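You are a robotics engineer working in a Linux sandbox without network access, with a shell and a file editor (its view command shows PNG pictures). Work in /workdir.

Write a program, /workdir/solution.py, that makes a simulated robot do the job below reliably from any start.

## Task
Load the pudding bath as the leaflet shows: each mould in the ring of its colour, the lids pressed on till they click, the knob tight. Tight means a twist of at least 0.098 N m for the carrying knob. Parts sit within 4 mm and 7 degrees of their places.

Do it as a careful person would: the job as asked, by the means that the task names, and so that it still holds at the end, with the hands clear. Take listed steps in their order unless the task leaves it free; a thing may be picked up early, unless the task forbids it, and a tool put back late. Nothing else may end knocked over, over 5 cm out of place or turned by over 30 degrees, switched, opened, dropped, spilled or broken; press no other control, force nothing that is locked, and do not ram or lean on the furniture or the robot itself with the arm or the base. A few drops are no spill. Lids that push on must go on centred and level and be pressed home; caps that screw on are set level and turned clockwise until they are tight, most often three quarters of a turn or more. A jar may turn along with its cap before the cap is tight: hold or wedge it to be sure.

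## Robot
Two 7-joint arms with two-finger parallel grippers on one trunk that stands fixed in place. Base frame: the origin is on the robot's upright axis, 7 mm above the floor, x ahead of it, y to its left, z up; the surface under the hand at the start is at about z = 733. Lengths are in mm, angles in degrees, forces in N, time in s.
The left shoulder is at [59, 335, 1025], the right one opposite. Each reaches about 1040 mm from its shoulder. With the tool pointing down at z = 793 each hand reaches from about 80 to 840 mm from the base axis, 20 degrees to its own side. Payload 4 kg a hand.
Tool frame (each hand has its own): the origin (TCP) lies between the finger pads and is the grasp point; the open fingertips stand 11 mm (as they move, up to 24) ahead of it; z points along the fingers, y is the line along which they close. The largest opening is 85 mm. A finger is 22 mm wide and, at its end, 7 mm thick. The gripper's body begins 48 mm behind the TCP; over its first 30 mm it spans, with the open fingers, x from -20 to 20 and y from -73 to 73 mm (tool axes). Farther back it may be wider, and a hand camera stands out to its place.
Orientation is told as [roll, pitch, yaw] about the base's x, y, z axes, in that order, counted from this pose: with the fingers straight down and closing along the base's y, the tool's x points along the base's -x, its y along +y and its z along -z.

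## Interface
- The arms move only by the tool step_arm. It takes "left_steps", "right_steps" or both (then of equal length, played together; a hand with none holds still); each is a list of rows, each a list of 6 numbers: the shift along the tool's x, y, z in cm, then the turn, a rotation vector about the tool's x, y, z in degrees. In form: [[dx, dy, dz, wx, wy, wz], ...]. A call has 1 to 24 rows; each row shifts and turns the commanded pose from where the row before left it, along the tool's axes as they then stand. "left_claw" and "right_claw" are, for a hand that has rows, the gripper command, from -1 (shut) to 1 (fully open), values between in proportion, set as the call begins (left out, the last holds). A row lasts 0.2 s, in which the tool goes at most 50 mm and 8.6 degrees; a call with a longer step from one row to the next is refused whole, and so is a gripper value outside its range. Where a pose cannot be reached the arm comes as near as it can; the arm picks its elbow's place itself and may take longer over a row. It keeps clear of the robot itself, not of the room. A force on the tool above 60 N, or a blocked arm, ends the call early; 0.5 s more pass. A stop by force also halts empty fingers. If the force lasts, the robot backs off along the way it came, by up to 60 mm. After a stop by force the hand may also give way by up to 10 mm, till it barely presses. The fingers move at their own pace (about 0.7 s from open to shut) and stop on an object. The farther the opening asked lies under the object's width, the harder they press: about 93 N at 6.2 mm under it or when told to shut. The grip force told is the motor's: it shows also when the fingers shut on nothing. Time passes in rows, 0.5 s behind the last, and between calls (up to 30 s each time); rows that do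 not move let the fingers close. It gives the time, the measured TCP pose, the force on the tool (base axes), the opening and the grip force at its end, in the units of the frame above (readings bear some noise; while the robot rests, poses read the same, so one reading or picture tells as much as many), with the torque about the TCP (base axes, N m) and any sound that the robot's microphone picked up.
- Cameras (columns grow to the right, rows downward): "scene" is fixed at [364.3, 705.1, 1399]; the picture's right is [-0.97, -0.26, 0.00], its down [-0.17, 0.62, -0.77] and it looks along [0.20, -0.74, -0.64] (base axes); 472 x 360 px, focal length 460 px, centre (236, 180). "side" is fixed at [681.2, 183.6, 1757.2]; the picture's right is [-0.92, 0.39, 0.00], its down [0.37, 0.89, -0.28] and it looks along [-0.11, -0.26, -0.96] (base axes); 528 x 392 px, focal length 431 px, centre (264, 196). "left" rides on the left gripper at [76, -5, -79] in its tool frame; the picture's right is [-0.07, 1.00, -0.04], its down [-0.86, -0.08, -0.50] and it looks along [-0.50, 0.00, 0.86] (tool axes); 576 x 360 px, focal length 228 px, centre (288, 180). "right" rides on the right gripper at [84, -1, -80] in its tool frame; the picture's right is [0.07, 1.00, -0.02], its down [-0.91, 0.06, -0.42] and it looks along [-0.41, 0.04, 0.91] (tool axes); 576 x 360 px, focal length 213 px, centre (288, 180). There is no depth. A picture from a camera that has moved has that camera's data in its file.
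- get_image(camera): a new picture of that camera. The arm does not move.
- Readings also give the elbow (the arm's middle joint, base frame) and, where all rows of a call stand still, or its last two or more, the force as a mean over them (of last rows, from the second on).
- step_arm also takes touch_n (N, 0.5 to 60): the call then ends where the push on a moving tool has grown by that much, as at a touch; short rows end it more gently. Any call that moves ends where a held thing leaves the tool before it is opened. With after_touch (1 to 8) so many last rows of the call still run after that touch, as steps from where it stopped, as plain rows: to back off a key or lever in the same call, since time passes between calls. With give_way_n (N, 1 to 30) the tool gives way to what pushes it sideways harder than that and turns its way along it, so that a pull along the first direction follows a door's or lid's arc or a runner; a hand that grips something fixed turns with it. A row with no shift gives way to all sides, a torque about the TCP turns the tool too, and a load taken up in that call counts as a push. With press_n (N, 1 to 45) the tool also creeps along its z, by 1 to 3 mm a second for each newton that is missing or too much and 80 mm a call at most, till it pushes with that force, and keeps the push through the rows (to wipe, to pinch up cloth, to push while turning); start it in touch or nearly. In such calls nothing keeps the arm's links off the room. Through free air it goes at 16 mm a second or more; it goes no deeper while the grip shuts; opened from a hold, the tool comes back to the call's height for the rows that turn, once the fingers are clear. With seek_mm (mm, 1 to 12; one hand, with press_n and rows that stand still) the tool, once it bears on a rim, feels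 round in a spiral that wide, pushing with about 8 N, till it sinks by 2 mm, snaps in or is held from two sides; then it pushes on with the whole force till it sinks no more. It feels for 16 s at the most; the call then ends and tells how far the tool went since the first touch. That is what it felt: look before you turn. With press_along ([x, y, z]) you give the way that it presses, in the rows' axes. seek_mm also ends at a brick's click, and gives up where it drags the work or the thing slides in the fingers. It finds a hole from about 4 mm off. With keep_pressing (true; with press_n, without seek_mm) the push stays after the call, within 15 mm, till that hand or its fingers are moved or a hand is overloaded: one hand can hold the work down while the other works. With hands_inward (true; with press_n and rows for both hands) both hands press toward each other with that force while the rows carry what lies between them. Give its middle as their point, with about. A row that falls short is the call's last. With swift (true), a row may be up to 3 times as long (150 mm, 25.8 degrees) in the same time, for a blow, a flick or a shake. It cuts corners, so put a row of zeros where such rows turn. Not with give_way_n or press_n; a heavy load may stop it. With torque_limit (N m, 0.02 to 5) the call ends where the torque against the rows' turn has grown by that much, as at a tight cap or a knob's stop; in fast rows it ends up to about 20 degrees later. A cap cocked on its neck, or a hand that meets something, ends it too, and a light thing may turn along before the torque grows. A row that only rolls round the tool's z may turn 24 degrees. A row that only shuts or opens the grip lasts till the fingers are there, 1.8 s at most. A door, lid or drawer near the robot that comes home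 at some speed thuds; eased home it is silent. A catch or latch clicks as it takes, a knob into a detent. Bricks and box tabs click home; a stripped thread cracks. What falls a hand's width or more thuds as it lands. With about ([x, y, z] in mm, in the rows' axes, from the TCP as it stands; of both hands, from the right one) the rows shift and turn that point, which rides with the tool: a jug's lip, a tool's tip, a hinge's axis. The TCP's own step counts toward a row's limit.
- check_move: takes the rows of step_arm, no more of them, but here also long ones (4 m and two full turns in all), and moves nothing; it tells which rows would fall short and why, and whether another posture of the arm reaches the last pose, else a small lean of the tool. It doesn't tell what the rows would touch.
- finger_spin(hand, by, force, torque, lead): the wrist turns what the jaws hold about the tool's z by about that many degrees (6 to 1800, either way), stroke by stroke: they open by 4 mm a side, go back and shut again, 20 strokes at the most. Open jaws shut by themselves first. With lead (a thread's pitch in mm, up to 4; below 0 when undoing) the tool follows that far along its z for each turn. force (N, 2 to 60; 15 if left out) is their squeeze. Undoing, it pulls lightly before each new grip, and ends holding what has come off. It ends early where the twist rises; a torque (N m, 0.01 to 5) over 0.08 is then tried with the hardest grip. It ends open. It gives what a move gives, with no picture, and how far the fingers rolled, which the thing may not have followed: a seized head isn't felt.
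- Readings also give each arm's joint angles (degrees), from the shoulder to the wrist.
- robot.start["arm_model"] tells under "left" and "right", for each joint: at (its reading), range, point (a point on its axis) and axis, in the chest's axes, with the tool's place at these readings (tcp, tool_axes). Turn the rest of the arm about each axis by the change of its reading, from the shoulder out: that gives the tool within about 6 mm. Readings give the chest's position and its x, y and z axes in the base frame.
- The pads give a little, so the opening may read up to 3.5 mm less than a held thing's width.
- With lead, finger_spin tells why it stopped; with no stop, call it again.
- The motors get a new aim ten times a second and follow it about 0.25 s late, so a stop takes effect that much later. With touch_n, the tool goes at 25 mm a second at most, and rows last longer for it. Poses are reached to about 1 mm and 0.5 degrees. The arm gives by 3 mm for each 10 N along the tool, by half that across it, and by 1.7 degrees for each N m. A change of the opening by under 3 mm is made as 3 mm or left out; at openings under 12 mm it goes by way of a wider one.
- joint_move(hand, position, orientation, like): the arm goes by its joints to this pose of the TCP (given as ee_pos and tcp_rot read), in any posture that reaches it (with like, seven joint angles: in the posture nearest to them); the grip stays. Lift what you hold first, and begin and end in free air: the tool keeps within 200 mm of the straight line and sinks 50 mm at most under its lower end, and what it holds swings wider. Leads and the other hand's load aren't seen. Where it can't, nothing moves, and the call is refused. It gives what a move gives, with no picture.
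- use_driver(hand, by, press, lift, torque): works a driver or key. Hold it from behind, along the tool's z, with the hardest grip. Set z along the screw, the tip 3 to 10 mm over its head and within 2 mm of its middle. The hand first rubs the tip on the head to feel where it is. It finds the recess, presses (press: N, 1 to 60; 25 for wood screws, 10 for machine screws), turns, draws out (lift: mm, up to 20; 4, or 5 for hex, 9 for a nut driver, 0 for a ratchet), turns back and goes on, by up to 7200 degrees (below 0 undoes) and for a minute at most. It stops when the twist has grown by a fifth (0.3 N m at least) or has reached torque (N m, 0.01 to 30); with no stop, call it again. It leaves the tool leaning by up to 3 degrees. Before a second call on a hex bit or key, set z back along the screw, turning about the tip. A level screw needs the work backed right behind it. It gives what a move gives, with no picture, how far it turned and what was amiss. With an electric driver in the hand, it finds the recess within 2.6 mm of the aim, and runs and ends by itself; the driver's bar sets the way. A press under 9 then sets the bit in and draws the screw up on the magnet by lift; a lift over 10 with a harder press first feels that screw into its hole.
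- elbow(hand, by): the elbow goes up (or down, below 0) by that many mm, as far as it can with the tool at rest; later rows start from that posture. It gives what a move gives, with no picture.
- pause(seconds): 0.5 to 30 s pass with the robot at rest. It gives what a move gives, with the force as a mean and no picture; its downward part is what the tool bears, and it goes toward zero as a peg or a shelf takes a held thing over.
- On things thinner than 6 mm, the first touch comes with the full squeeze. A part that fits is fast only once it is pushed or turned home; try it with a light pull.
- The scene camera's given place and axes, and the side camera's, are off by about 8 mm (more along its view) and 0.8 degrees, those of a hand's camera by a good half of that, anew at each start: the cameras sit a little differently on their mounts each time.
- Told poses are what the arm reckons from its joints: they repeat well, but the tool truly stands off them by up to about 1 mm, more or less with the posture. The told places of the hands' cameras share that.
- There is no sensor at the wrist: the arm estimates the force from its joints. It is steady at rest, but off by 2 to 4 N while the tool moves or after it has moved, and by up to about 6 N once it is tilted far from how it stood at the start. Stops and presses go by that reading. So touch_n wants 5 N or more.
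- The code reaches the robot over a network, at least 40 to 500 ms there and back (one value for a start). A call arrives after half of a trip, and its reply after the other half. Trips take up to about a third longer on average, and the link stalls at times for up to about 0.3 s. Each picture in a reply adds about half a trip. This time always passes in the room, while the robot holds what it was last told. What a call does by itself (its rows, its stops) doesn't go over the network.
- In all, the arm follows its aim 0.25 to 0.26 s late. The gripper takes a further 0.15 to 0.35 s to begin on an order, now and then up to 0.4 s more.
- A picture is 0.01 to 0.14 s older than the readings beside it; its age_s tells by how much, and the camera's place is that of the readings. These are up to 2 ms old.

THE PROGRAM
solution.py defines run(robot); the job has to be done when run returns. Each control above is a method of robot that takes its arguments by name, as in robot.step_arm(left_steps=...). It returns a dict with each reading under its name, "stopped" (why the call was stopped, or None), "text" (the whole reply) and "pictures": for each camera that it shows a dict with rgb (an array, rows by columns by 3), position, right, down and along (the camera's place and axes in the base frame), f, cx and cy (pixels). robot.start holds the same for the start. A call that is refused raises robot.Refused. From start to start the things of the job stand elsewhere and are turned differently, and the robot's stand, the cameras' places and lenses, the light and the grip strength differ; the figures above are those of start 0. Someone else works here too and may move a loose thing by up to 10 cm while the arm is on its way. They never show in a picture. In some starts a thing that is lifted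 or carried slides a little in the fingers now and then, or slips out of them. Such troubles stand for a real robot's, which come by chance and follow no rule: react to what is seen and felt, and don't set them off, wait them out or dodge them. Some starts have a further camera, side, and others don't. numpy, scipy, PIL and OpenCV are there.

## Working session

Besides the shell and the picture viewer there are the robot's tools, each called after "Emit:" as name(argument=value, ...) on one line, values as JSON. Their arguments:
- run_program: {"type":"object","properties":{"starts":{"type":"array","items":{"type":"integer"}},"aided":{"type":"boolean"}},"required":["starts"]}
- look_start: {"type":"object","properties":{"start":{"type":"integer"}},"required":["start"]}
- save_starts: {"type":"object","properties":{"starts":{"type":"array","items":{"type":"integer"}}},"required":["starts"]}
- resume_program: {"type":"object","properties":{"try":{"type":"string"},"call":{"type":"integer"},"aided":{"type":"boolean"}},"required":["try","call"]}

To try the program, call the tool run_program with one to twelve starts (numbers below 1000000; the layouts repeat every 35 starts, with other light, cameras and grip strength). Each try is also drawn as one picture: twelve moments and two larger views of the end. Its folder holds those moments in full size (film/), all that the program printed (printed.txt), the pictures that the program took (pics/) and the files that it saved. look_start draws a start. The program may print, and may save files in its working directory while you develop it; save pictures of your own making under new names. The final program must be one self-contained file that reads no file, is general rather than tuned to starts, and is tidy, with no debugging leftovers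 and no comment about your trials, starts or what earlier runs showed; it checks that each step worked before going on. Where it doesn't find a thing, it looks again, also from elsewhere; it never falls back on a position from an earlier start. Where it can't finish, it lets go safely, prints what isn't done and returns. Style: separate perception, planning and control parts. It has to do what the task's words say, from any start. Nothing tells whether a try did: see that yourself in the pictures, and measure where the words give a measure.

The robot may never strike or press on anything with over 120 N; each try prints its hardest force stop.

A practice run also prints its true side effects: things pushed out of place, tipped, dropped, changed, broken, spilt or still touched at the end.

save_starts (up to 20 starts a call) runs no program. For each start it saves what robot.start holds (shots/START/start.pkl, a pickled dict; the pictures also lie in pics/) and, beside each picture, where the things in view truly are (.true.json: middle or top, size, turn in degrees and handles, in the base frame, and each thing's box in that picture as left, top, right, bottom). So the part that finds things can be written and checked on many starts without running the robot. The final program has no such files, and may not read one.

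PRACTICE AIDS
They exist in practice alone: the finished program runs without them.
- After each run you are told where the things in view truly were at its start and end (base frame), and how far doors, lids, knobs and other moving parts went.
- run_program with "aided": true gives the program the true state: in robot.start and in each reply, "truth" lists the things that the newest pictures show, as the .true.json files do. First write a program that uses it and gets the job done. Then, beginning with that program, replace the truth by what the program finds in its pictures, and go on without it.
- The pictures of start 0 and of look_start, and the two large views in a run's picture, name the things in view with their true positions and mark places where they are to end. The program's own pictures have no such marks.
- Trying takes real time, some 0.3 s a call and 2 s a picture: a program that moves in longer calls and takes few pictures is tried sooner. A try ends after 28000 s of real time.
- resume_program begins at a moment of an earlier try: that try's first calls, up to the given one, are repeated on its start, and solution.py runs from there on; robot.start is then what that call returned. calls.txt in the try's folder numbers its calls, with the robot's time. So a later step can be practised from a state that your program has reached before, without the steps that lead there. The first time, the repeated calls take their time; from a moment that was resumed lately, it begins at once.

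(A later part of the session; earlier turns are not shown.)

```bash
cd /workdir/dev && sed -n 110,215p p2_perception.py
```

```text
        return self.sample(self.project(points)[None])[0]

    def from_above(self, grid, z):
        """The picture laid onto the level plane at height z."""
        return self.sample(self.project(grid.points + z * UP))

    def hidden(self, points, things):
        """Which of the points lie behind the round parts of the things."""
        discs = [(*thing.at(z * UP), radius * thing.scale + 2.0)
                 for thing in things for z0, z1, r0, r1 in CONES[thing.kind]
                 for z, radius in np.linspace((z0, r0), (z1, r1), int((z1 - z0) / 6) + 2)]
        discs = np.array(discs).reshape(-1, 4)
        rays = (self.origin - points)[:, None]
        share = (discs[:, 2] - points[:, None, 2]) / rays[..., 2]
        miss = points[:, None, :2] + share[..., None] * rays[..., :2] - discs[:, :2]
        return ((share > 0) & (np.linalg.norm(miss, axis=-1) < discs[:, 3])).any(axis=1)


# ---- Measuring: a part's edges are traced in the pictures and its pose is fitted to them.

def stronger(weights):
    """An edge at which this mix of the colour channels is stronger inside than outside."""
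    return lambda inside, outside: (inside - outside) @ np.asarray(weights)


def darker(inside, outside):
    return 0.3 * np.log((outside @ GREY + 0.1) / (inside @ GREY + 0.1))


def different(inside, outside):
    return 0.6 * np.linalg.norm(inside - outside, axis=-1)


def contours(thing, view):
    """The edges that a thing shows, each as (points, outward directions, kind of edge) in its own frame."""
    out = circle(1.0, 0.0)
    camera = (view.origin - thing.foot) @ thing.axes / thing.scale

    def rim(radius, near_z, far_z, about=(0.0, 0.0, 0.0)):
        return about + radius * out + np.where(out @ (camera - about) > radius, near_z, far_z)[:, None] * UP

    if thing.kind == "rack":
        return [(circle(RING_RADIUS, PLATE_TOP) + [along, 0, 0], out, stronger(tint(HUE[colour])))
                for colour, along in RING_AT.items()]
    if thing.kind == "lidded rack":
        return [(rim(LID_RADIUS, 0.0, LID_DECK, (along, 0.0, MOULD_SEAT + LID_SEAT)), out, different) for along in RING_AT.values()]
    if thing.kind == "pan":
        sides = [((x, sign * 43.0, PAN_TOP), (0, sign, 0)) for sign in (1, -1) for x in range(-140, 141, 7)]
        ends = [((sign * 157.8, y, PAN_TOP), (sign, 0, 0)) for sign in (1, -1) for y in range(-30, 31, 4)]
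        handles = [((sign * 177.0, y, PAN_TOP - 4), (sign, 0, 0)) for sign in (1, -1) for y in range(-21, 22, 3)]
        return [(*np.array(sides + ends + handles, float).transpose(1, 0, 2), darker)]
    if thing.kind == "mould":
        hollow = 0.0 if thing.colour == "yellow" else 3.3  # a yellow wall hardly differs from the pudding
        edges = [(rim(23.4, MOULD_TOP, MOULD_TOP - hollow), out, stronger(PUDDING[thing.colour or "blue"]))]
        if thing.colour:
            _, top, low_radius, top_radius = CONES["mould"][0]
            wall_shows = out @ camera > low_radius + (top_radius - low_radius) * camera[2] / top
            outline = np.where(wall_shows[:, None], circle(low_radius, 0.0), circle(top_radius, top))
            clear = ~wall_shows | (thing.on is None)
            edges.append((outline[clear], out[clear], stronger(tint(HUE[thing.colour]))))
        return edges
    if thing.kind == "knob":
        return [(rim(14.8, KNOB_COLLAR - 2, KNOB_TOP - 1), out, stronger(2 * tint(HUE["knob"]) - 0.25 * GREY))]
    if thing.on is None:
        return [(circle(LID_RADIUS, LID_DECK), out, stronger(GREY))]
    return [(rim(LID_RADIUS, 0.0, LID_DECK), out, different)]


class Trace:
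    """Where a view shows a thing's edges, sought within `reach` mm of where they are expected."""

    def __init__(self, view, thing, reach, others):
        self.view, self.expected, found = view, 0, []
        for model, out, edge_kind in contours(thing, view):
            pixels = view.project(thing.at(model))
            along = view.project(thing.at(model + np.cross(UP, out))) - pixels
            normals = along[:, ::-1] * [-1, 1] / (np.linalg.norm(along, axis=1, keepdims=True) + 1e-9)
            pixels_per_mm = view.focal / np.linalg.norm(view.origin - thing.at(model.mean(axis=0)))
            span, self.tolerance = max(1.5, reach * pixels_per_mm), max(0.9, 0.7 * pixels_per_mm)
            steps = np.arange(-span - 1, span + 1.01, 0.25)
            profile = view.sample(pixels[:, None] + steps[:, None] * normals[:, None])
            fall = edge_kind(profile[:, :-8], profile[:, 8:])
            shown = np.isfinite(fall).all(axis=1) & ~view.hidden(thing.at(model), others)
            fall = np.nan_to_num(fall)
            peak, height = fall.argmax(axis=1)[:, None], fall.max(axis=1)[:, None]
            crest = np.clip(fall - 0.7 * height, 0, None) * (np.abs(np.arange(fall.shape[1]) - peak) < 6)
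            edge = pixels + normals * (crest @ steps[4:-4] / (crest.sum(axis=1) + 1e-9))[:, None]
            found.append(np.hstack([model, normals, edge])[shown & (height[:, 0] > 0.04)])
            self.expected += shown.sum()
        self.model, self.normals, self.pixels = np.split(np.vstack(found), [3, 5], axis=1)

    def misfit(self, thing):
        return ((self.view.project(thing.at(self.model)) - self.pixels) * self.normals).sum(axis=1)

    def agreement(self, thing):
        """The share of the expected edge points that lie where this thing would have them."""
        misfit = self.misfit(thing)
        swell = np.clip(np.median(misfit), -1, 1) if len(misfit) else 0.0
        return (np.abs(misfit - swell) < self.tolerance).sum() / max(self.expected, 30)


def fit(thing, views, freedom, others=(), reaches=(5.0, 2.5, 1.5)):
    """The thing moved onto its edges in the views, and how well they agree (0 to 1).

    Each row of `freedom` is a way in which it may move: a shift and a turn.
    """
```

```bash
cd /workdir/dev && cat p3_planning.py p4_control.py
```

```text
# ======================================================================================
# Planning
# ======================================================================================

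WRIST_BEHIND, ARM_REACH = 309.5, 722.0
HEADINGS = np.arange(-130.0, 131.0, 10.0)  # what the wrist allows, counted from straight away from the shoulder
TILTS = (0.0, 5.0, 10.0, 15.0, 20.0, 24.0, 28.0)
CAMERA = np.array([80.0, 0.0, -80.0])  # in the tool frame
BODY_BOXES = [((-42, 42), (-42, 42), (-130, -66)), ((42, 102), (-22, 22), (-125, -62)), ((-62, -42), (-22, 22), (-130, -78))]
CLUTTER_HEIGHT = 100.0
PASSING = 12.0  # the room left beside and over things in passing
NARROW = 14.0  # the opening of an idle hand


class Hold(NamedTuple):
    """How a kind of part is held, in nominal measures over its foot."""
    width: float
    height: float  # where the tool's axis crosses the part's
    lowest: float  # how far down the fingers reach
    squeeze: float  # how far under the width the jaws are driven
    margin: float  # how much wider the jaws are as they come down
    entry: float  # how deep it goes into or over its base


HOLDS = {
    "rack": Hold(2 * POST_RADIUS, 60.0, 43.0, 20.0, 22.0, PAN_TOP - PAN_FLOOR),
    "mould": Hold(2 * MOULD_RADIUS - 0.5, MOULD_TOP - 2, MOULD_TOP - 16, 3.0, 16.0, PLATE_TOP - MOULD_SEAT),
    "lid": Hold(2 * STEM_RADIUS, 19.5, LID_DECK + 2.5, 20.0, 18.0, MOULD_TOP - LID_SEAT),
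    "knob": Hold(2 * KNOB_RADIUS + 1, 19.0, KNOB_COLLAR, 6.0, 16.0, STUD_TOP - POST_TOP - THREAD_LENGTH),
}


class Transfer(NamedTuple):
    hand: str
    tilt: float
    pick_heading: float
    place_heading: float
    cost: float


def width_of(thing):
    return HOLDS[thing.kind].width * thing.scale


def pose_on(point, lowest, gap, heading, tilt):
    """The pose whose axis runs through the point and whose fingers reach down to the height `lowest`."""
    pose, lean = Pose(point, heading, tilt), np.radians(tilt)
    beyond = (point[2] - lowest - 11.0 * np.sin(lean)) / np.cos(lean)
    return pose.shifted(pose.axes[:, 2] * (beyond - fingertip(gap)))


def grasp_pose(thing, heading, tilt):
    hold = HOLDS[thing.kind]
    return pose_on(thing.at(hold.height * UP), thing.at(hold.lowest * UP)[2], width_of(thing), heading, tilt)


def poke_pose(point, heading, tilt):
    """The pose in which the shut fingers touch the point: with their flat ends or, tilted, with their lower edge."""
    pose = Pose(point, heading, tilt)
    return pose.shifted(-pose.axes @ [-10.5 if tilt else 0.0, 0.0, fingertip(0.0)])


def setting_pose(pose, load, goal, heading):
    """The pose that brings the load, as it lies in the hand at `pose`, upright to its goal."""
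    upright = load.axes[:, 2] @ pose.axes
    if load.kind == "rack":
        heading += wrap(pose.heading + goal.yaw - load.yaw - heading)
    setting = Pose(goal.foot, heading, float(np.degrees(np.arctan2(upright[0], -upright[2]))))
    return setting.shifted(setting.axes @ ((pose.tcp - load.foot) @ pose.axes))


def reaches(hand, *poses):
    return all(np.linalg.norm(pose.tcp - WRIST_BEHIND * pose.axes[:, 2] - shoulder(hand)) < ARM_REACH for pose in poses)


def drawn_in(hand, pose):
    """The pose, brought toward the shoulder until the arm reaches it."""
    while not reaches(hand, pose):
        pose = pose.shifted(-4.0 * toward(outward(hand, pose.tcp)))
    return pose


def hand_points(gap):
    """Points on the hand and its camera, in the tool frame."""
    def spread(low, high):
        return np.linspace(low, high, int(abs(high - low) / 9) + 2)

    return np.concatenate([np.stack(np.meshgrid(spread(*x), spread(*y), z), axis=-1).reshape(-1, 3)
                           for x, y, z in finger_boxes(gap) + BODY_BOXES])


def underside(thing):
    """Points that cover a thing's outline at the height of its foot."""
    if thing.kind == "rack":
        length, width, _ = BOXES["rack"][0]
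        return thing.at([(x, y, 0) for x in np.linspace(-length, length, 25) for y in np.linspace(-width, width, 5)])
    radius = FACE[thing.kind][0] + 2.5
    return thing.at(np.concatenate([circle(radius, 0.0, 16), circle(radius / 2, 0.0, 6)]))


def clearance(points, things):
    """The least distance from the points (the last axis but one) to any of the things."""
    least = np.full(points.shape[:-2], 100.0)
    for thing in things:
        for beside, top in columns(points, thing):
            over = points[..., 2] - top
            distance = np.where((beside > 0) & (over > 0), np.hypot(beside, over), np.maximum(beside, over))
            least = np.minimum(least, distance.min(axis=-1))
    return least


def pose_costs(scene, hand, poses, gap, things, lift):
    """What speaks against each pose: nearness to things and clutter, a wound wrist. Infinite if it cannot be taken."""
    costs = np.full(len(poses), np.inf)
    able = [i for i, pose in enumerate(poses) if reaches(hand, pose, pose.shifted(lift * UP))]
    if able:
        shape = hand_points(gap)
        points = np.stack([poses[i].tcp + shape @ poses[i].axes.T for i in able])
        room = clearance(points, [thing for thing in things if apart(thing.foot, poses[0].tcp) < 300])
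        over_clutter = np.maximum(10 - scene.clutter.distance_of(points).min(axis=1), 0)
        wound = np.array([abs(poses[i].heading - outward(hand, poses[i].tcp)) for i in able])
        costs[able] = np.where((room > 1.5) & (wound < 140),
                               (np.maximum(13 - room, 0) / 4) ** 2 + over_clutter / 15 + wound / 200, np.inf)
    return costs


def plan_transfer(scene, thing, goal):
    """The best way for one hand to take the thing and set it down as `goal` stands; None if there is none."""
    plans, others = [], scene.things(thing, thing.on, goal.on if thing.kind != "mould" else None)
    for hand, tilt in itertools.product(SIDE, TILTS):
        picks = outward(hand, thing.foot) + HEADINGS
        pick_costs = pose_costs(scene, hand, [grasp_pose(thing, heading, tilt) for heading in picks],
                                width_of(thing) + HOLDS[thing.kind].margin, others, scene.table + 105 - thing.foot[2])
        if not np.isfinite(pick_costs).any():
            continue
        turn = wrap(goal.yaw - thing.yaw)
        keeps_turn = thing.kind == "rack"
        for places in (picks + turn, picks + turn - 360 * np.sign(turn)) if keeps_turn else (outward(hand, goal.foot) + HEADINGS,):
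            place_costs = pose_costs(scene, hand, [grasp_pose(goal, heading, tilt) for heading in places],
                                     width_of(thing) + 10, others, 60.0)
            costs = pick_costs[:, None] + place_costs + np.abs(picks[:, None] - places) / 300 + tilt / 7
            if keeps_turn:
                costs[~np.eye(len(picks), dtype=bool)] = np.inf
            i, j = np.unravel_index(costs.argmin(), costs.shape)
            stretch = (apart(shoulder(hand), thing.foot) + apart(shoulder(hand), goal.foot)) / 400
            plans.append(Transfer(hand, tilt, picks[i], places[j], costs[i, j] + stretch))
    return min((plan for plan in plans if np.isfinite(plan.cost)), key=lambda plan: plan.cost, default=None)


def first_transfer(scene, thing, goals):
    """The plan for the first of the goals to which the thing can be brought, and that goal."""
    for goal in goals:
        plan = plan_transfer(scene, thing, goal)
        if plan:
            return plan, goal
    raise Trouble(f"no hand can move the {thing.name}")


def plan_reach(scene, thing, pose_for, gap):
    """The best hand and pose, out of pose_for(heading, tilt), for working on a thing where it stands."""
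    options = []
    for hand, tilt in itertools.product(SIDE, TILTS):
        poses = [pose_for(heading, tilt) for heading in outward(hand, thing.foot) + HEADINGS]
        costs = pose_costs(scene, hand, poses, gap, scene.things(thing, thing.on), 20.0)
        options.append((costs.min() + tilt / 4 + apart(shoulder(hand), thing.foot) / 400, hand, poses[costs.argmin()]))
    cost, hand, pose = min(options, key=lambda option: option[0])
    if not np.isfinite(cost):
        raise Trouble(f"no hand can get at the {thing.name}")
    return hand, pose


def plan_strokes(knob):
    """The hand and tilt that turn the knob best, and the headings between which a stroke runs."""
    hand = min(SIDE, key=lambda hand: apart(shoulder(hand), knob.foot))
    middle = outward(hand, knob.foot)

    def half_stroke(tilt):
        return max(itertools.takewhile(lambda swing: reaches(hand, grasp_pose(knob, middle + swing, tilt)),
                                       HEADINGS[HEADINGS >= 0]), default=0.0)

    tilt = max(TILTS, key=lambda tilt: half_stroke(tilt) - 2 * tilt)
    if half_stroke(tilt) < 20:
        raise Trouble("no hand can turn the knob")
    return hand, tilt, middle + half_stroke(tilt), middle - half_stroke(tilt)


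def free_spots(scene, thing):
    """Free places on the table for a round thing, those nearest to it first."""
    spots = Grid(((380, -300), (640, 130)), 20.0).points.reshape(-1, 3) + scene.table * UP
    spots = spots[(clearance(spots[:, None], scene.things(thing)) > 55) & (scene.clutter.distance_of(spots) > 60)]
    return [replace(thing, foot=spot, axes=np.eye(3), on=None) for spot in sorted(spots, key=lambda spot: apart(spot, thing.foot))]


def relay_spots(scene, part):
    """Free places that both hands reach."""
    return [spot for spot in free_spots(scene, part)[::12] if max(apart(spot.foot, shoulder(hand)) for hand in SIDE) < 680]


def passing_height(scene, way, points, load=None):
    """The lowest TCP height at which points that ride with the tool pass over everything along the way."""
    poses = [a.blend(b, share).at_height(0.0) for a, b in zip(way, way[1:])
             for share in np.linspace(0, 1, int(max(apart(a.tcp, b.tcp) / 12, abs(a.heading - b.heading) / 6)) + 2)]
    swept = np.concatenate([pose.tcp + points @ pose.axes.T for pose in poses])
    ground = np.full(len(swept), scene.table + 1.3 * CLUTTER_HEIGHT)
    if scene.clutter:
        ground = scene.table + CLUTTER_HEIGHT * (scene.clutter.distance_of(swept) < PASSING)
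    for thing in scene.things(load):
        for beside, top in columns(swept, thing):
            ground = np.where(beside < PASSING, np.maximum(ground, top), ground)
    return float((ground - swept[:, 2]).max() + PASSING)


def route(scene, hand, start, goal, gap, load=None):
    """Poses that lead from start to goal over whatever lies between. A rack is turned only over its goal."""
    points, way = hand_points(gap), [start, goal]
    if load:
        points = np.concatenate([points, (underside(load) - start.tcp) @ start.axes])
        if load.kind == "rack" and abs(goal.heading - start.heading) > 40:
            way.insert(1, goal._replace(heading=start.heading))
    height = passing_height(scene, way, points, load)
    if not load:
        height = max(height, scene.table + 110)
    way = [pose.at_height(max(height, pose.tcp[2])) for pose in way]
    return [drawn_in(hand, a.blend(b, share)) for a, b in zip(way, way[1:]) for share in np.linspace(0, 1, 9)] + [goal]


def viewpoint(hand, target, heading, tilt, height, beyond):
    """The pose that holds the camera `height` over the target and `beyond` past it, or the nearest in reach."""
    pose = Pose(target + height * UP + beyond * toward(heading), heading, tilt)
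    return drawn_in(hand, pose.shifted(-pose.axes @ CAMERA))


def close_viewpoint(scene, hand, target, heading, tilt, gap, hanging=0.0):
    """A low viewpoint nearly straight over the target, with room for a load that hangs so far under the fingers."""
    pose = viewpoint(hand, target, heading, tilt, 175.0, 30.0 - tilt)
    under = circle(LID_RADIUS + 5, fingertip(gap) + hanging, 16)
    height = passing_height(scene, [pose, pose], np.concatenate([hand_points(gap), under]))
    return drawn_in(hand, pose.at_height(max(pose.tcp[2], height)))


def survey_viewpoints(hand, table, round_number):
    """High viewpoints over this hand's half of the bench; they differ from round to round."""
    shift = 35.0 * toward(120.0 * round_number) * bool(round_number)
    places = [(390, 110), (560, 100), (720, 90), (720, 310), (560, 340), (390, 330)]
    return [viewpoint(hand, [x, y * SIDE[hand] - 30.0, table] + shift, 0.0, 26.0, 350.0, 0.0) for x, y in places]


def calibration_viewpoints(hand, rack, heading):
    """Viewpoints from all round the rack, beginning at the end that is nearer to the present heading."""
    middle = outward(hand, rack.foot)
    stations = [(0, -130, 0, 215, 70), (0, -65, 14, 230, 30), (-150, 0, 28, 300, -40), (0, 0, 28, 200, 0),
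                (150, 0, 28, 300, -40), (0, 65, 14, 230, 30), (0, 130, 0, 215, 70)]
    poses = [viewpoint(hand, rack.at(PLATE_TOP * UP) + aside * toward(middle + 90), middle + swing, *rest)
             for aside, swing, *rest in stations]
    return poses if heading < middle else poses[::-1]


def overview(hand, thing):
    """The viewpoint that shows the whole of the pan or the rack from above."""
    return viewpoint(hand, thing.at(PAN_TOP * UP), thing.yaw % 180 - 90, 26.0, 240.0, 0.0)


def rest_pose(hand, table):
    return Pose(np.array([400.0, 400.0 * SIDE[hand], table + 250.0]), 0.0, 0.0)


# ======================================================================================
# Control
# ======================================================================================

STILL = [0.0] * 6
ROW_SHIFT, ROW_TURN, CALL_ROWS = 42.0, 8.0, 24
TOUCH = 6.0


class Link:
    """The robot's calls; keeps the newest readings and all the sounds heard."""

    def __init__(self, robot):
        self.robot, self.readings, self.sounds = robot, dict(robot.start), []

    def call(self, name, **arguments):
        reply = getattr(self.robot, name)(**arguments)
        self.readings.update(reply)
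        self.sounds += [line for line in reply["text"].splitlines() if line.startswith("heard")]
        return reply

    def clicks(self):
        return sum("snap" in sound or "click" in sound for sound in self.sounds)


class Arm:
    """One arm with its gripper."""

    def __init__(self, link, hand):
        self.link, self.hand = link, hand

    def _reading(self, name):
        return np.array(self.link.readings[f"{self.hand}_{name}"], float)

    @property
    def tcp(self):
        return self._reading("ee_pos")

    @property
    def axes(self):
        return Rotation.from_euler("xyz", self._reading("tcp_rot"), degrees=True).as_matrix() @ np.diag([-1.0, 1.0, -1.0])

    @property
    def pose(self):
        """The present pose; the last joint tells how far round the heading is wound."""
        camera_side = self.axes[:, 0]
        wound = outward(self.hand, self.tcp) - SIDE[self.hand] * self._reading("joint angles")[6]
        return Pose(self.tcp, wound + wrap(bearing(camera_side) - wound), float(np.degrees(np.arcsin(camera_side[2]))))

    @property
    def gap(self):
        return float(np.clip(self._reading("finger_gap"), 0.0, 85.0))

    @property
    def force(self):
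        return self._reading("ft_force")

    @property
    def twist(self):
        """The torque on the tool about the upright axis; it grows against a clockwise turn."""
        return float(self._reading("moment")[2])

    def grips(self, width):
        """Whether the fingers press on something about that wide."""
        return self._reading("grasp_force") > 3.0 and -4.5 < self.gap - width < 3.0

    def picture(self):
        return self.link.call("get_image", camera=self.hand)["pictures"][self.hand]

    def _send(self, rows, gap=None, **options):
        """Plays the rows. Returns whether they were cut short."""
        if gap is not None:
            options[f"{self.hand}_claw"] = float(np.clip(gap / 42.5 - 1, -1, 1))
        for part in np.array_split(np.array(rows, float), -(-len(rows) // CALL_ROWS)):
            if self.link.call("step_arm", **{f"{self.hand}_steps": part.tolist()}, **options)["stopped"]:
                return True
        return False

    def follow(self, poses, gap=None, pace=1.0, **options):
        """Goes through the poses, easing in and out. Returns whether it was stopped on the way."""
        way = [self.pose, *poses]
        spans = [max(np.linalg.norm(b.tcp - a.tcp) / ROW_SHIFT, np.hypot(b.heading - a.heading, b.tilt - a.tilt) / ROW_TURN)
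                 for a, b in zip(way, way[1:])]
        marks = np.cumsum([0.0, *spans]) / pace + 1e-6 * np.arange(len(way))
        speeds = [1.0] if marks[-1] < 0.3 else [0.5, *[1.0] * int(marks[-1]), 0.5]
        tcp, axes, rows = self.tcp, self.axes, []
        for place in np.interp(np.cumsum(speeds) / sum(speeds) * marks[-1], marks, np.arange(len(way))):
            leg = min(int(place), len(way) - 2)
            pose = way[leg].blend(way[leg + 1], place - leg)
            turn = Rotation.from_matrix(axes.T @ pose.axes).as_rotvec(degrees=True)
            turn *= min(1.0, 8.5 / (np.linalg.norm(turn) + 1e-9))
            rows.append([*(pose.tcp - tcp) @ axes / 10, *turn])
            tcp, axes = pose.tcp, axes @ turned(turn)
        return self._send(rows + [STILL], gap, **options)

    def shift(self, shift, turn=0.0):
        """One short step from the commanded pose, along the base's axes and about the upright one."""
        return self._send([[*np.asarray(shift) @ self.axes / 10, *turn * UP @ self.axes], STILL, STILL])

    def set_gap(self, gap):
        self._send([STILL, STILL], gap)

    def descend(self, tcp, stages):
        """Feels its way down, taking out its error at each of these heights over tcp. Returns whether it met something.

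        A touch counts once it is felt twice running, as the joints' friction can feign one.
        """
        return any(all(self.follow([self.pose._replace(tcp=tcp + height * UP)], pace=0.08, touch_n=TOUCH) for _ in range(2))
                   for height in stages)

    def press(self, most, done):
        """Pushes straight down, harder step by step, until done() or the force `most`; then lets up."""
        rest, gone, home = self.force, np.zeros(3), False
        while not home and (self.force - rest)[2] < most and gone[2] > -most:
            home = done()
            sideways = (self.force - rest) * [1, 1, 0]
            step = np.clip(0.2 * sideways, -1.0, 1.0) - 3.0 * UP
            gone += step
            if self.shift(step):
                return
        self.shift(-gone)


class Hand(Arm):
    """An arm with its camera and its load, moving about the scene."""

    def __init__(self, link, hand, scene):
        super().__init__(link, hand)
        self.scene, self.eye, self.other = scene, Eye(), None
        self.load = self._lie = self._source = None

    def _send(self, rows, gap=None, **options):
        stopped = super()._send(rows, gap, **options)
        if self.load:
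            load, (foot, axes) = self.load, self._lie
            load.foot, load.axes = self.tcp + self.axes @ foot, self.axes @ axes
            if not self.grips(width_of(load)):
                self.load = load.on = None
                raise Trouble(f"the {load.name} slipped out of the fingers")
        return stopped

    def _note_lie(self, seen):
        self._lie = (seen.foot - self.tcp) @ self.axes, self.axes.T @ seen.axes
        self.scene.move(self.load, replace(seen, on=self))

    def _travel(self, pose, gap):
        way = route(self.scene, self.hand, self.pose, pose, self.gap if gap is None else gap, self.load)
        if self.follow(way, gap, pace=0.6 if self.load else 1.0):
            raise Trouble(f"the {self.hand} hand was stopped on its way")

    def park(self):
        rest = rest_pose(self.hand, self.scene.table)
        if apart(self.tcp, rest.tcp) > 20:
            self._travel(rest, NARROW)

    def go(self, pose, gap=None):
        self.other.park()
        self._travel(pose, gap)

    def look(self, pose=None):
        """A view from that pose, or from where the hand is."""
        if pose:
            self.go(pose, None if self.load else NARROW)
        picture = self.picture()
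        return View(self.eye, picture, self.tcp, self.axes, self.gap)

    def look_down_on(self, point, heading, tilt):
        hanging = HOLDS[self.load.kind].lowest * self.load.scale if self.load else 0.0
        return self.look(close_viewpoint(self.scene, self.hand, point, heading, tilt, self.gap, hanging))

    def hover(self, part, heading, tilt):
        """Opens the fingers over the part, clear of anything that may have been put next to it."""
        pose, gap = grasp_pose(part, heading, tilt), width_of(part) + HOLDS[part.kind].margin
        tops = [top for _, top in columns(part.foot, part)] + [self.scene.table + MOULD_TOP * part.scale]
        self.go(pose.at_height(max(tops) + 14 + fingertip(gap)), gap)

    def close_on(self, part, heading, tilt):
        """Comes down round the part from over it and shuts the fingers on it."""
        pose = grasp_pose(part, heading, tilt)
        if self.descend(pose.tcp, (self.tcp[2] - pose.tcp[2] - 8, 6, 0)):
            self.shift(2.5 * UP)
            if self.tcp[2] > pose.tcp[2] + 5:
                raise Trouble(f"the fingers met something over the {part.name}")
        self.set_gap(width_of(part) - HOLDS[part.kind].squeeze)
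        if not self.grips(width_of(part)):
            self.set_gap(width_of(part) + 10)
            raise Trouble(f"the fingers did not get hold of the {part.name}")

    def take(self, part, heading, tilt):
        self.close_on(part, heading, tilt)
        self.load, self._source = part, (replace(part), heading)
        self._note_lie(part.moved(self.axes[:, 1] * ((self.tcp - part.foot) @ self.axes[:, 1])))

    def watch_load(self):
        """Looks whether the load has slid in the fingers, and notes how it lies now."""
        load = self.load
        seen = measure_held(load, self.look(), self.axes)
        if seen and (load.kind == "rack" or np.linalg.norm(seen.foot - load.foot) > 2.5 or seen.lean > 2.5):
            self._note_lie(seen)

    def set_down(self, goal, heading):
        """Lowers the load to its goal until it bears. Returns how far over the goal it stopped."""
        over = (HOLDS[goal.kind].entry * goal.scale if goal.on else 0.0) + 6.0
        self.go(setting_pose(self.pose, self.load, goal, heading).shifted((over + 13) * UP))
        self.watch_load()
        self.follow([setting_pose(self.pose, self.load, goal, heading).shifted((over + 8) * UP)])
        if not self.descend(self.tcp + goal.foot - self.load.foot, (over + 3, over - 2, -8)):
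            raise Trouble(f"the {goal.name} found nothing to rest on")
        return self.load.foot[2] - goal.foot[2]

    def let_go(self, part, place=None):
        """Opens the fingers, leaving the part at that place, and lifts them clear of it."""
        self.load = None
        self.scene.move(part, place or part)
        self.set_gap(width_of(part) + 10)
        top = max(top for _, top in columns(part.foot, part))
        self.follow([self.pose.at_height(top + 14 + fingertip(0.0))], pace=0.4)

    def put_down(self, place, heading):
        self.set_down(place, heading)
        self.let_go(self.load, place)

    def free(self):
        """Puts back what the hand carries, or lets go of what it has hold of."""
        if self.load:
            self.put_down(*self._source)
        elif self.gap > 5 and self.grips(self.gap):
            self.set_gap(self.gap + 10)

    def swing(self, knob, heading, sink=0.0, **options):
        """Goes round the knob's axis to that heading, sinking by so much. Returns whether it was stopped."""
        start = self.pose
        shares = np.linspace(0, 1, int(abs(heading - start.heading) / 15) + 2)[1:]
        return self.follow([grasp_pose(knob, start.heading + share * (heading - start.heading), start.tilt)
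                            .shifted(-share * sink * UP) for share in shares], **options)

    def regrip(self, knob, heading, gap):
        self.set_gap(width_of(knob) + 10)
        self.swing(knob, heading)
        self.set_gap(gap)

    def wring(self, twist, most):
        """Turns clockwise by single degrees, `most` at the most. Returns whether the twist rose that high."""
        rest = self.twist
        for _ in range(most):
            self.shift(np.zeros(3), -1.0)
            if self.twist - rest > twist:
                return True
        return False
```

```bash
cd /workdir/dev && cat p5_job.py dbg.py x_job.py lib.py ev.py ed.py show.py v2.py; python ev.py '018*'
```

```text
# ======================================================================================
# Job
# ======================================================================================

TRIES = 5
TIGHT = 0.4  # N m; well over what is asked, since the arm only estimates it
HARDEST_PRESS = 48.0
SQUARE = 2.0  # how far a ring may be off its place in the pan


class Job:
    """The leaflet's steps. Each one raises Trouble unless it has seen, felt or heard that it worked."""

    def __init__(self, robot):
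        self.link, self.scene = Link(robot), Scene()
        self.hands = {name: Hand(self.link, name, self.scene) for name in SIDE}
        self.hands["left"].other, self.hands["right"].other = self.hands["right"], self.hands["left"]
        self.surveys = 0
        self.clicks_before_lid = 0

    # ---- Looking

    def ready(self, name):
        """That hand, with its camera calibrated and the scene's heights as it sees them."""
        hand, scene = self.hands[name], self.scene
        if not hand.eye.calibrated:
            views = [hand.look(pose) for pose in calibration_viewpoints(name, scene.rack, hand.pose.heading)]
            rack = calibrate(hand.eye, scene.rack, views, scene.things(), sized=hand.other.eye.calibrated)
            scene.level(hand.eye.table)
            scene.move(scene.rack, rack)
            scene.rack.scale = rack.scale
        scene.level(hand.eye.table)
        return hand

    def nearer_hand(self, thing):
        return self.ready(min(SIDE, key=lambda name: apart(shoulder(name), thing.foot)))

    def measure(self, thing, view):
        """Notes where the view shows the thing. Returns how far that is from where it was expected."""
        seen = measure(thing, view, self.scene.things())
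        if seen is None:
            raise Trouble(f"the {thing.name} is not where it should be")
        off = apart(seen.foot, thing.foot)
        self.scene.move(thing, seen)
        return off

    def look_at_bath(self):
        """Measures the pan, and the rack if that is in it."""
        pan, rack = self.scene.pan, self.scene.rack
        hand = self.nearer_hand(rack)
        view = hand.look(overview(hand.hand, pan))
        self.measure(pan, view)
        if rack.on is pan:
            self.measure(rack, view)

    def survey(self):
        """Looks over the whole bench with both hands and finds what stands on it."""
        scene = self.scene
        views = [hand.look(pose) for name, hand in self.hands.items()
                 for pose in survey_viewpoints(name, scene.table, self.surveys)]
        self.surveys += 1
        if not (scene.rack and scene.rack.on):
            rack = find_rack(views, scene.table)
            if rack is None:
                raise Trouble("the rack is not to be seen")
            scene.rack = replace(rack, scale=scene.scale) if scene.rack else rack
            self.nearer_hand(rack)
            pan = find_pan(views, scene.table, scene.scale) or scene.pan
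            if pan is None:
                raise Trouble("the pan is not to be seen")
            scene.pan = pan
        self.look_at_bath()
        scene.parts = [part for part in scene.parts if part.on]
        for part in find_loose(views, scene.table, scene.scale):
            wanted = sum(other.name == part.name for other in scene.parts) < (len(RING_AT) if part.kind == "lid" else 1)
            if wanted and clearance(part.foot[None], scene.things()) > 5:
                scene.parts.append(part)
        scene.clutter = Clutter(views, scene.table, scene.things())

    # ---- Handling

    def approach(self, part, goals):
        """Brings the best hand over the part, following the part if it has been moved.

        Returns the plan for the first of the goals that can be reached, and that goal.
        """
        scene = self.scene
        for _ in range(TRIES):
            plan, goal = first_transfer(scene, part, goals)
            hand = self.ready(plan.hand)
            hand.hover(part, plan.pick_heading, plan.tilt)
            view, expected = hand.look(), part.foot
            if part.on or part is scene.rack:
                shifts = {part: self.measure(part, view)}
            else:
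                shifts = scene.refresh(view, expected)
            if part not in shifts:
                view = hand.look(viewpoint(plan.hand, expected, plan.pick_heading, 20.0, 280.0, 0.0))
                if part not in scene.refresh(view, expected):
                    break
            elif shifts[part] < 8 and max(shifts.values()) < 20:
                return plan, goal
        raise Trouble(f"the {part.name} is not where it was")

    def fetch(self, name, base):
        """Takes such a part with a hand that can set it on the base, by way of the table's middle if need be."""
        scene = self.scene
        if not scene.loose(name):
            raise Trouble(f"no {name} is to be seen")
        part = min(scene.loose(name), key=lambda part: apart(part.foot, base.foot))
        for _ in range(2):
            plan, goal = self.approach(part, [seated(part, base), *relay_spots(scene, part)])
            hand = self.hands[plan.hand]
            hand.take(part, plan.pick_heading, plan.tilt)
            if goal.on:
                return hand, plan
            hand.put_down(goal, plan.place_heading)
        raise Trouble(f"no hand can bring the {part.name} to its place")

    def bring(self, name, base, slack):
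        """Fetches such a part and sets it on the base, where it may stop `slack` short of its seat."""
        hand, plan = self.fetch(name, base)
        part = hand.load
        for _ in range(3):
            over_seat = np.append(seated(part, base).foot[:2], self.scene.rack.at(MOULD_TOP * UP)[2])
            self.measure(base, hand.look_down_on(over_seat, plan.place_heading, plan.tilt))
            if hand.set_down(seated(part, base), plan.place_heading) < slack:
                break
        else:
            raise Trouble(f"the {part.name} does not go onto the {base.name}")
        hand.let_go(part, seated(part, base))
        seen = measure(part, hand.look(), self.scene.things())
        if seen is None or apart(seen.foot, part.foot) > 5:
            part.on = None
            raise Trouble(f"the {part.name} does not sit on the {base.name}")
        self.scene.move(part, seen)
        return part

    def nudge(self, lid, shift):
        """Takes a closed mould by its lid and draws it, with its end of the rack, along that shift."""
        place = lid.moved(shift)
        name, pose = plan_reach(self.scene, lid, lambda *angles: grasp_pose(lid, *angles), width_of(lid) + HOLDS["lid"].margin)
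        hand = self.ready(name)
        hand.hover(lid, pose.heading, pose.tilt)
        hand.take(lid, pose.heading, pose.tilt)
        for _ in range(2):
            hand.follow([hand.pose.shifted((place.foot - lid.foot) * [1, 1, 0])])
        hand.let_go(lid, place.moved(-shift))

    # ---- Steps

    def seat_rack(self):
        """Sets the rack into the pan, with the red ring on the left if a hand can turn it so."""
        scene, rack, pan = self.scene, self.scene.rack, self.scene.pan
        for _ in range(2):
            goals = [replace(seated(rack, pan), axes=turned((pan.yaw % 180 - turn) * UP)) for turn in (180, 0)]
            if rack.on and (rack.yaw < 0 or not plan_transfer(scene, rack, goals[0])):
                break
            plan, goal = self.approach(rack, goals)
            hand = self.hands[plan.hand]
            hand.take(rack, plan.pick_heading, plan.tilt)
            if not any(hand.set_down(goal, plan.place_heading) < 8 for _ in range(3)):
                raise Trouble("the rack does not go into the pan")
            hand.let_go(rack, goal)
        for name in SIDE:
            self.ready(name)
        self.look_at_bath()

    def seat_mould(self, colour):
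        self.bring(f"{colour} mould", self.scene.rack, 5.0)

    def close_mould(self, colour):
        """Lays a lid on the mould, where it centres itself, and presses it till it clicks."""
        scene = self.scene
        mould = scene.borne(scene.rack, f"{colour} mould")
        if not scene.borne(mould, "lid"):
            self.clicks_before_lid = self.link.clicks()
            self.bring("lid", mould, 9.0)
        lid = scene.borne(mould, "lid")

        def clicked():
            return self.link.clicks() > self.clicks_before_lid

        name, pose = plan_reach(scene, lid, lambda *angles: poke_pose(lid.at(LID_TOP * UP), *angles), 0.0)
        hand = self.ready(name)
        hand.go(pose.shifted(14 * UP), 0.0)
        if hand.descend(pose.tcp, (8, -8)):
            hand.press(HARDEST_PRESS, clicked)
        hand.follow([pose.shifted(20 * UP)], pace=0.4)
        if not clicked():
            raise Trouble(f"the lid of the {mould.name} did not click")

    def set_knob(self):
        self.bring("knob", self.scene.rack, 2.0)

    def tighten_knob(self):
        """Runs the knob down stroke by stroke in a light grip, then twists it tight in a firm one."""
        scene = self.scene
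        knob = scene.borne(scene.rack, "knob")
        name, tilt, first, last = plan_strokes(knob)
        hand, width = self.ready(name), width_of(knob)
        seat, middle = scene.rack.at(POST_TOP * UP)[2], (first + last) / 2
        hand.hover(knob, middle, tilt)
        self.measure(knob, hand.look())
        hand.close_on(knob, middle, tilt)
        knob.foot = np.append(scene.pan.foot[:2], knob.foot[2])
        tight = False
        for _ in range(int(2.5 * 360 * THREAD_LENGTH / THREAD_PITCH / (first - last))):
            hand.regrip(knob, first, width - 3)
            stopped = hand.swing(knob, last, THREAD_PITCH * (first - last) / 360, torque_limit=TIGHT)
            knob.foot[2] = max(knob.foot[2] - THREAD_PITCH * (first - hand.pose.heading) / 360, seat)
            if stopped or knob.foot[2] <= seat:
                hand.regrip(knob, middle, 0.0)
                tight = hand.wring(TIGHT, 14)
                if tight:
                    break
        hand.let_go(knob)
        seen, agreement = fit(knob, [hand.look()], np.eye(6)[[2]], reaches=(6.0, 3.0, 1.5))
        if not tight or seen.foot[2] > seat + 4:
            raise Trouble("the knob has not come down tight")

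    def square_rack(self):
        """Checks the loaded bath, and draws the rack back to the pan's middle where the knob has turned it."""
        scene, rack, pan = self.scene, self.scene.rack, self.scene.pan
        for _ in range(6):
            self.look_at_bath()
            ideal = seated(rack, pan).moved(0.0, 180 * np.round(wrap(rack.yaw - pan.yaw) / 180) * UP)
            shifts = {colour: (ideal.at([x, 0, 0]) - rack.at([x, 0, 0])) * [1, 1, 0] for colour, x in RING_AT.items()}
            colour = max(shifts, key=lambda colour: np.linalg.norm(shifts[colour]))
            if np.linalg.norm(shifts[colour]) < SQUARE:
                return
            self.nudge(scene.borne(scene.borne(rack, f"{colour} mould"), "lid"), shifts[colour])
        raise Trouble("the rack is not square in the pan")

    # ---- The whole

    def attempt(self, step, *arguments):
        """Takes a step, looking round anew after each mishap. Returns whether it worked."""
        for number in range(TRIES):
            try:
                for hand in self.hands.values():
                    hand.free()
                if number or not self.surveys:
                    self.survey()
                step(*arguments)
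                return True
            except Trouble as trouble:
                print(f"Mishap: {trouble}.")
        return False

    def withdraw(self):
        for action, hand in itertools.product((Hand.free, Hand.park), self.hands.values()):
            try:
                action(hand)
            except Trouble as trouble:
                print(f"Mishap: {trouble}.")

    def run(self):
        steps = [("rack into the pan", self.seat_rack),
                 *((f"{colour} mould into its ring", self.seat_mould, colour) for colour in RING_AT),
                 *((f"lid onto the {colour} mould", self.close_mould, colour) for colour in RING_AT),
                 ("knob onto the post", self.set_knob),
                 ("knob tight", self.tighten_knob),
                 ("rack square in the pan", self.square_rack)]
        while steps and self.attempt(*steps[0][1:]):
            steps.pop(0)
        self.withdraw()
        print("Not done: " + "; ".join(step[0] for step in steps) + "." if steps else "The pudding bath is loaded.")


def run(robot):
    Job(robot).run()

# ---------------------------------------------------------------- DEV ONLY
import pickle as _pk, traceback as _tb, time as _time
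_log=open('log.txt','w'); _REC=[]; _ST={'truth':{}, 'tag':'', 'n':0, 't':0,'last':[]}
def LOG(*a):
    _log.write(' '.join(str(np.round(x,1).tolist()) if isinstance(x,np.ndarray) else (f'{x:.2f}' if isinstance(x,float) else str(x)) for x in a)+'\n');_log.flush()
def _short(n):
    return {'black iron pan':'pan','mould rack':'rack','mould lid':'lid','carrying knob':'knob'}.get(n,n.replace(' pudding mould',' mould'))
def TRUE(th):
    c=[t for t in _ST['last'] if _short(t['name'])==th.name]
    return min(c,key=lambda t:apart(t['centre'],th.foot)) if c else None
def CMP(th):
    t=TRUE(th); s=f"{th.name} {np.round(th.foot,1).tolist()} yaw {th.yaw:.1f} lean {th.lean:.1f}"
    if t: s+=f" | err {np.round(th.foot-np.r_[t['centre'][:2],t['foot_top_z'][0]],1).tolist()} tyaw {t['yaw']:.0f} ttilt {t['tilt']}"
    return s
_call=Link.call
def _c(self,name,**a):
    r=_call(self,name,**a);_ST['n']+=1;_ST['t']=r.get('t',_ST['t'])
    extra=[x[:110] for x in r['text'].split('\n') if x and not x.startswith(('left_','right_','chest','t:')) and 'joints allow' not in x and 'pics/' not in x and '.png' not in x]
    if name=='get_image':
        h=a['camera'];p=r['pictures'][h];_ST['last']=r.get('truth') or []
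        _REC.append(dict(n=_ST['n'],hand=h,pic={k:v for k,v in p.items() if k!='rgb'},png=cv2.imencode('.png',p['rgb'])[1],tag=_ST['tag'],truth=r.get('truth'),
            rd={k:v for k,v in self.readings.items() if k.startswith(('left_','right_'))}))
        LOG(f"   #{_ST['n']} pic {len(_REC)-1} {h}",[x for x in extra if 'heard' in x] or '')
    else:
        h='left' if 'left_steps' in a or a.get('hand')=='left' else 'right'
        o={k:v for k,v in a.items() if 'steps' not in k and 'claw' not in k and k!='press_along'}
        P=Arm(self,h).pose
        LOG(f"   #{_ST['n']} t{r['t']:.0f} {h[0]} x{len(a.get(h+'_steps',[]))}",P.tcp,f"h{P.heading:.1f} t{P.tilt:.1f} F",r[h+'_ft_force'],'Mz',r[h+'_moment'][2],'gap',r[h+'_finger_gap'],r[h+'_grasp_force'],o or '',extra or '')
    return r
Link.call=_c
def _wrap(owner,name,show=None,tag=False):
    f=getattr(owner,name) if owner else globals()[name]
    def g(*a,**k):
        if tag:
            old=_ST['tag'];_ST['tag']=(old+'/' if old else '')+name+''.join(':'+(x.name if isinstance(x,Thing) else x) for x in a[1:] if isinstance(x,(Thing,str)))
            LOG('>>',_ST['tag'])
        try: r=f(*a,**k)
        except Trouble as e:
            if not getattr(e,'_l',0): LOG('!! TROUBLE',name,e);e._l=1
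            raise
        finally:
            if tag:_ST['tag']=old
        if show: LOG('  =',name,show(r,*a))
        return r
    if owner: setattr(owner,name,g)
    else: globals()[name]=g
def _finish():
    _pk.dump(_REC,open('rec.pkl','wb'))
for _n in ['survey','seat_rack','seat_mould','close_mould','set_knob','tighten_knob','square_rack','nudge','approach']: _wrap(Job,_n,tag=True)
for _n in ['set_down']: _wrap(Hand,_n,lambda r,*a:f'{r:.1f}',tag=True)
def _tt(t,sc):
    n=_short(t['name']).split();return Thing(n[-1],np.r_[t['centre'][:2],sc.table],sc.scale,colour=n[0] if len(n)>1 else '')
_rf=Scene.refresh
def _refresh(s,v,about):
    r=_rf(s,v,about)
    for p in s.loose():
        t=TRUE(p)
        if p not in r and apart(p.foot,about)<1 and t and apart(t['centre'],about)<10 and t['tilt']<5:
            LOG('!! MISS',p.name,len(_REC)-1);r[p]=0.;p.foot=_tt(t,s).foot
    return r
Scene.refresh=_refresh
_wrap(None,'measure',lambda r,t,*a:CMP(r) if r else '!! NONE '+CMP(t))
_wrap(Job,'survey',lambda r,s:''.join('\n      '+CMP(t) for t in s.scene.things()))
_wrap(Job,'approach',lambda r,s,p,g:f'{r[0]} {CMP(p)}')
_wrap(None,'measure_held',lambda r,l,*a:CMP(l)+' SEEN '+(CMP(r).split('yaw',1)[1] if r else '!! NONE'))
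_wrap(Hand,'look_down_on',tag=True)
_wrap(None,'calibrate',lambda r,e,*a:f'{CMP(r)} s {r.scale:.4f} {e.offset.round(2)}')
_wrap(Scene,'refresh',lambda r,*a:{p.name:round(d,1) for p,d in r.items()})
_run=run
def run(robot):
    t0=_time.process_time()
    try:_run(robot)
    except Exception as e:
        LOG(_tb.format_exc());print('EXC',repr(e),_ST['n'])
    finally:
        _finish();print('calls',_ST['n'],'pics',len(_REC),'cpu',round(_time.process_time()-t0))
import os,pickle,json,glob,sys,time,re
D=os.path.dirname(os.path.abspath(__file__))
for f in sorted(glob.glob(D+'/p[1-5]_*.py')): exec(compile(open(f).read(),f,'exec'))
IDS=list(range(20))+[35,36,37,38,44,49,52,70,87,105]
def truth(i):
    d={}
    for f in glob.glob(f'/workdir/shots/{i}/pics/*.true.json'):
        for t in json.load(open(f))['things']: d[(t['name'],tuple(t['centre']))]=t
    return list(d.values())
def rmat(rpy): return Rotation.from_euler('xyz',rpy,degrees=True).as_matrix()@np.diag([-1.,1,-1])
def mkview(eye,h,pic,rd):
    v=View(eye,pic,np.array(rd[h+'_ee_pos']),rmat(rd[h+'_tcp_rot']),rd[h+'_finger_gap']);v.raw=pic['rgb'];return v
def short(n):
    return {'black iron pan':'pan','mould rack':'rack','mould lid':'lid','carrying knob':'knob'}.get(n,n.replace(' pudding mould',' mould'))
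def nearest(tr,th):
    c=[t for t in tr if short(t['name'])==th.name]
    return min(c,key=lambda t:apart(t['centre'],th.foot)) if c else None
def save(ims,cols,fn):
    ims=list(ims)
    while len(ims)%cols: ims.append(ims[0]*0)
    cv2.imwrite(fn,np.vstack([np.hstack(ims[i:i+cols]) for i in range(0,len(ims),cols)])[...,::-1])
def overlay(v,th,size=(300,300),pad=10,reach=2.5,others=(),text='',marks=True):
    uv=np.concatenate([v.project(th.at(c[0])) for c in contours(th,v)])
    lo=np.maximum(uv.min(0)-pad,0);hi=np.minimum(uv.max(0)+pad,[576,360]);Z=min(size[0]/(hi-lo)[0],size[1]/(hi-lo)[1])
    im=cv2.warpAffine(np.nan_to_num(v.rgb,nan=.1),np.array([[Z,0,-lo[0]*Z],[0,Z,-lo[1]*Z]]),size,flags=cv2.INTER_CUBIC)
    im=np.clip(im*150,0,255).astype(np.uint8)
    if marks:
        for q in (uv-lo)*Z: cv2.circle(im,tuple(np.rint(q).astype(int)),1,(255,0,255),-1)
        for q in (Trace(v,th,reach,others).pixels-lo)*Z: cv2.circle(im,tuple(np.rint(q).astype(int)),1,(0,255,255),-1)
    cv2.putText(im,text,(2,10),0,.36,(255,255,0));return im
def load(run):
    R=pickle.load(open(glob.glob(f'/workdir/runs/{run}/rec.pkl')[0],'rb'))
    for r in R: r['pic']['rgb']=cv2.imdecode(r['png'],1)
    return R
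def rv(r,eyes): return mkview(eyes[r['hand']],r['hand'],r['pic'],r['rd'])
def alltruth(R):
    d={}
    for r in R:
        for t in r['truth'] or []: d[(t['name'],tuple(t['centre']))]=t
    return list(d.values())
def tthing(t,sc):
    n=short(t['name']).split()
    return Thing(n[-1],np.r_[t['centre'][:2],t['foot_top_z'][0]],sc,turned(t['yaw']*UP),n[0] if len(n)>1 else '')
def surveyed(pat='01[12]_*'):
    cal=pickle.load(open('/workdir/dev/cal2.pkl','rb'))
    for run,(h,off,foot,yaw,s) in cal.items():
        R=load(run);tr=alltruth(R);eyes={k:Eye() for k in SIDE};vs=[rv(r,eyes) for r in R];eyes[h].offset=off
        yield run,R,tr,vs,Thing('rack',foot,s,turned(yaw*UP))
def eyes_of(run):
    eyes={k:Eye() for k in SIDE};h=None;s=None
    for l in open(f'/workdir/runs/{run}/log.txt'):
        m=re.search(r' pic \d+ (\w+)',l)
        if m:h=m[1]
        if '= calibrate' in l and not eyes[h].calibrated:
            z=float(re.search(r'rack \[.*?, .*?, (.*?)\]',l)[1]);first=s is None;s=float(re.search(r' s (\S+)',l)[1])
            eyes[h]=Eye(np.array(l[l.rindex('[')+1:l.rindex(']')].split(),float),z-(0 if first or z<T+3 else PAN_FLOOR*s),True);T=eyes[h].table
    for e in eyes.values():
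        if not e.calibrated: e.table=T
    return eyes,s
def jobs(*pats):
    for pat in pats:
        for d in sorted(glob.glob('/workdir/runs/'+pat)):
            run=os.path.basename(d);eyes,s=eyes_of(run);yield run,load(run),eyes,s
def rough(r,eyes):
    e=eyes[r['hand']];c=e.calibrated;e.calibrated=False;v=rv(r,eyes);e.calibrated=c;return v
def pmap(f,items):
    import multiprocessing as mp
    cv2.setNumThreads(1)
    with mp.get_context('fork').Pool(2) as p: return p.map(f,items,1)
def runs(*pats): return [os.path.basename(d) for pat in pats for d in sorted(glob.glob('/workdir/runs/'+pat))]
from lib import *
for run in runs(*sys.argv[1:]):
    R=pickle.load(open(f'/workdir/runs/{run}/rec.pkl','rb'));tr=R[-1]['truth'] or [];d={short(t['name']):t for t in tr}
    L=open(f'/workdir/runs/{run}/log.txt').read().split('\n');o=[]
    for i,l in enumerate(L):
        if l.startswith('   #'): n=l.split()[0]
        if '!!' in l: o.append(n+' '+re.sub(r'.*!! (TROUBLE \w+ )?','',l)[:60])
        if m:=re.search(r"heard: ([^']*)",l):
            if m[1]!='snap': o.append(n+' '+m[0])
        if m:=re.search(r'measure_held (.*?) \[.*?err (\[.*?\]) tyaw \S+ ttilt (\d+) SEEN.*lean (\S+) . err (\[.*?\])',l):
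            if np.linalg.norm(eval(m[2]))>2.8 or int(m[3])>1 or np.linalg.norm(eval(m[5]))>3: o.append(f'{n} SLID {m[1]} {m[2]} t{m[3]} seen t{m[4]} {m[5]}'.replace(', ',','))
        if 'refresh' in l and (b:={k:v for k,v in eval(l[l.index('{'):]).items() if v>20}): o.append(f'{n} MOVED {b}')
    print(run,' | '.join(o))
def sub(f,*pairs):
    s=open(f).read()
    for a,b in zip(pairs[::2],pairs[1::2]):
        if isinstance(a,tuple):
            i=s.index(a[0]);j=s.index(a[1],i+1) if a[1] else len(s);s=s[:i]+b+s[j:]
        else:
            assert s.count(a)==1,(f,s.count(a),a);s=s.replace(a,b)
    open(f,'w').write(s)
P1,P2,P3,P4,P5='p1_common.py','p2_perception.py','p3_planning.py','p4_control.py','p5_job.py'
from lib import *
# show.py scale cols run:idx,idx run:...
k=float(sys.argv[1]);ims=[]
for a in sys.argv[3:]:
    run,idx=a.split(':');R=load(run)
    for i in (eval(f'list(range({idx.replace("-",",")}))') if '-' in idx[1:] else map(int,idx.split(','))):
        im=cv2.resize(R[i]['pic']['rgb'],None,fx=k,fy=k,interpolation=cv2.INTER_AREA if k<1 else cv2.INTER_CUBIC);cv2.putText(im,f"{run} {i} {R[i]['tag'][-30:]}",(3,12),0,.4,(255,255,0));ims.append(im)
save(ims,int(sys.argv[2]),'/workdir/dev/a.png')
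from lib import *
# v2.py tagregex name runs..
ims=[]
for run,R,eyes,s in jobs(*sys.argv[3:]):
    for i,r in enumerate(R):
        if re.search(sys.argv[1],r['tag']):
            v=rv(r,eyes);c=[tthing(t,s) for t in r['truth'] if short(t['name'])==sys.argv[2]]
            if c: ims.append(overlay(v,min(c,key=lambda p:apart(p.foot,r['rd'][r['hand']+'_ee_pos'])),(160,160),8,text=f'{run[9:]}.{i}',marks=False))
save(ims[:24],8,'a.png')
018_start0 
018_start14 #203 NONE lid [724.3, 114.7, 802.5] yaw -85.5 lean 0.0 | err [0.3 | #203 the lid does not sit on the yellow mould | #239 NONE yellow mould [724.6, 113.9, 758.4] yaw -85.7 lean 0.0 | | #239 the yellow mould is not where it should be | #284 NONE yellow mould [724.6, 114.0, 758.4] yaw -85.7 lean 0.0 | | #284 the yellow mould is not where it should be | #329 NONE yellow mould [724.3, 114.0, 758.4] yaw -85.7 lean 0.0 | | #329 the yellow mould is not where it should be | #331 SLID lid [0.7,-0.0,-0.6] t4 seen t0.1 [0.9,-0.3,2.6] | #374 NONE yellow mould [724.7, 114.1, 758.4] yaw -85.7 lean 0.0 | | #374 the yellow mould is not where it should be | #376 SLID lid [-0.4,-0.5,0.5] t4 seen t0.1 [0.0,-0.3,3.1]
018_start2 #52 the rack slipped out of the fingers | #217 heard: thud | #217 the lid slipped out of the fingers | #338 SLID knob [-1.0,-0.1,3.6] t1 seen t0.4 [-0.2,0.9,-0.1]
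018_start4 #122 the green mould slipped out of the fingers | #150 no green mould is to be seen | #178 no green mould is to be seen | #206 no green mould is to be seen | #234 no green mould is to be seen
018_start5 #183 MOVED {'lid': 62.9}
018_start9 #97 no yellow mould is to be seen | #162 MOVED {'blue mould': 72.3} | #228 NONE lid [615.6, 0.5, 788.2] yaw -83.2 lean 0.0 | err [-1.4, | #228 the lid does not sit on the yellow mould | #263 NONE yellow mould [616.7, -1.3, 743.2] yaw -83.3 lean 0.0 |  | #263 the yellow mould is not where it should be | #308 NONE yellow mould [616.3, -1.3, 743.2] yaw -83.3 lean 0.0 |  | #308 the yellow mould is not where it should be | #353 NONE yellow mould [616.2, -1.2, 743.2] yaw -83.4 lean 0.0 |  | #353 the yellow mould is not where it should be | #398 NONE yellow mould [616.4, -1.1, 743.2] yaw -83.4 lean 0.0 |  | #398 the yellow mould is not where it should be
```

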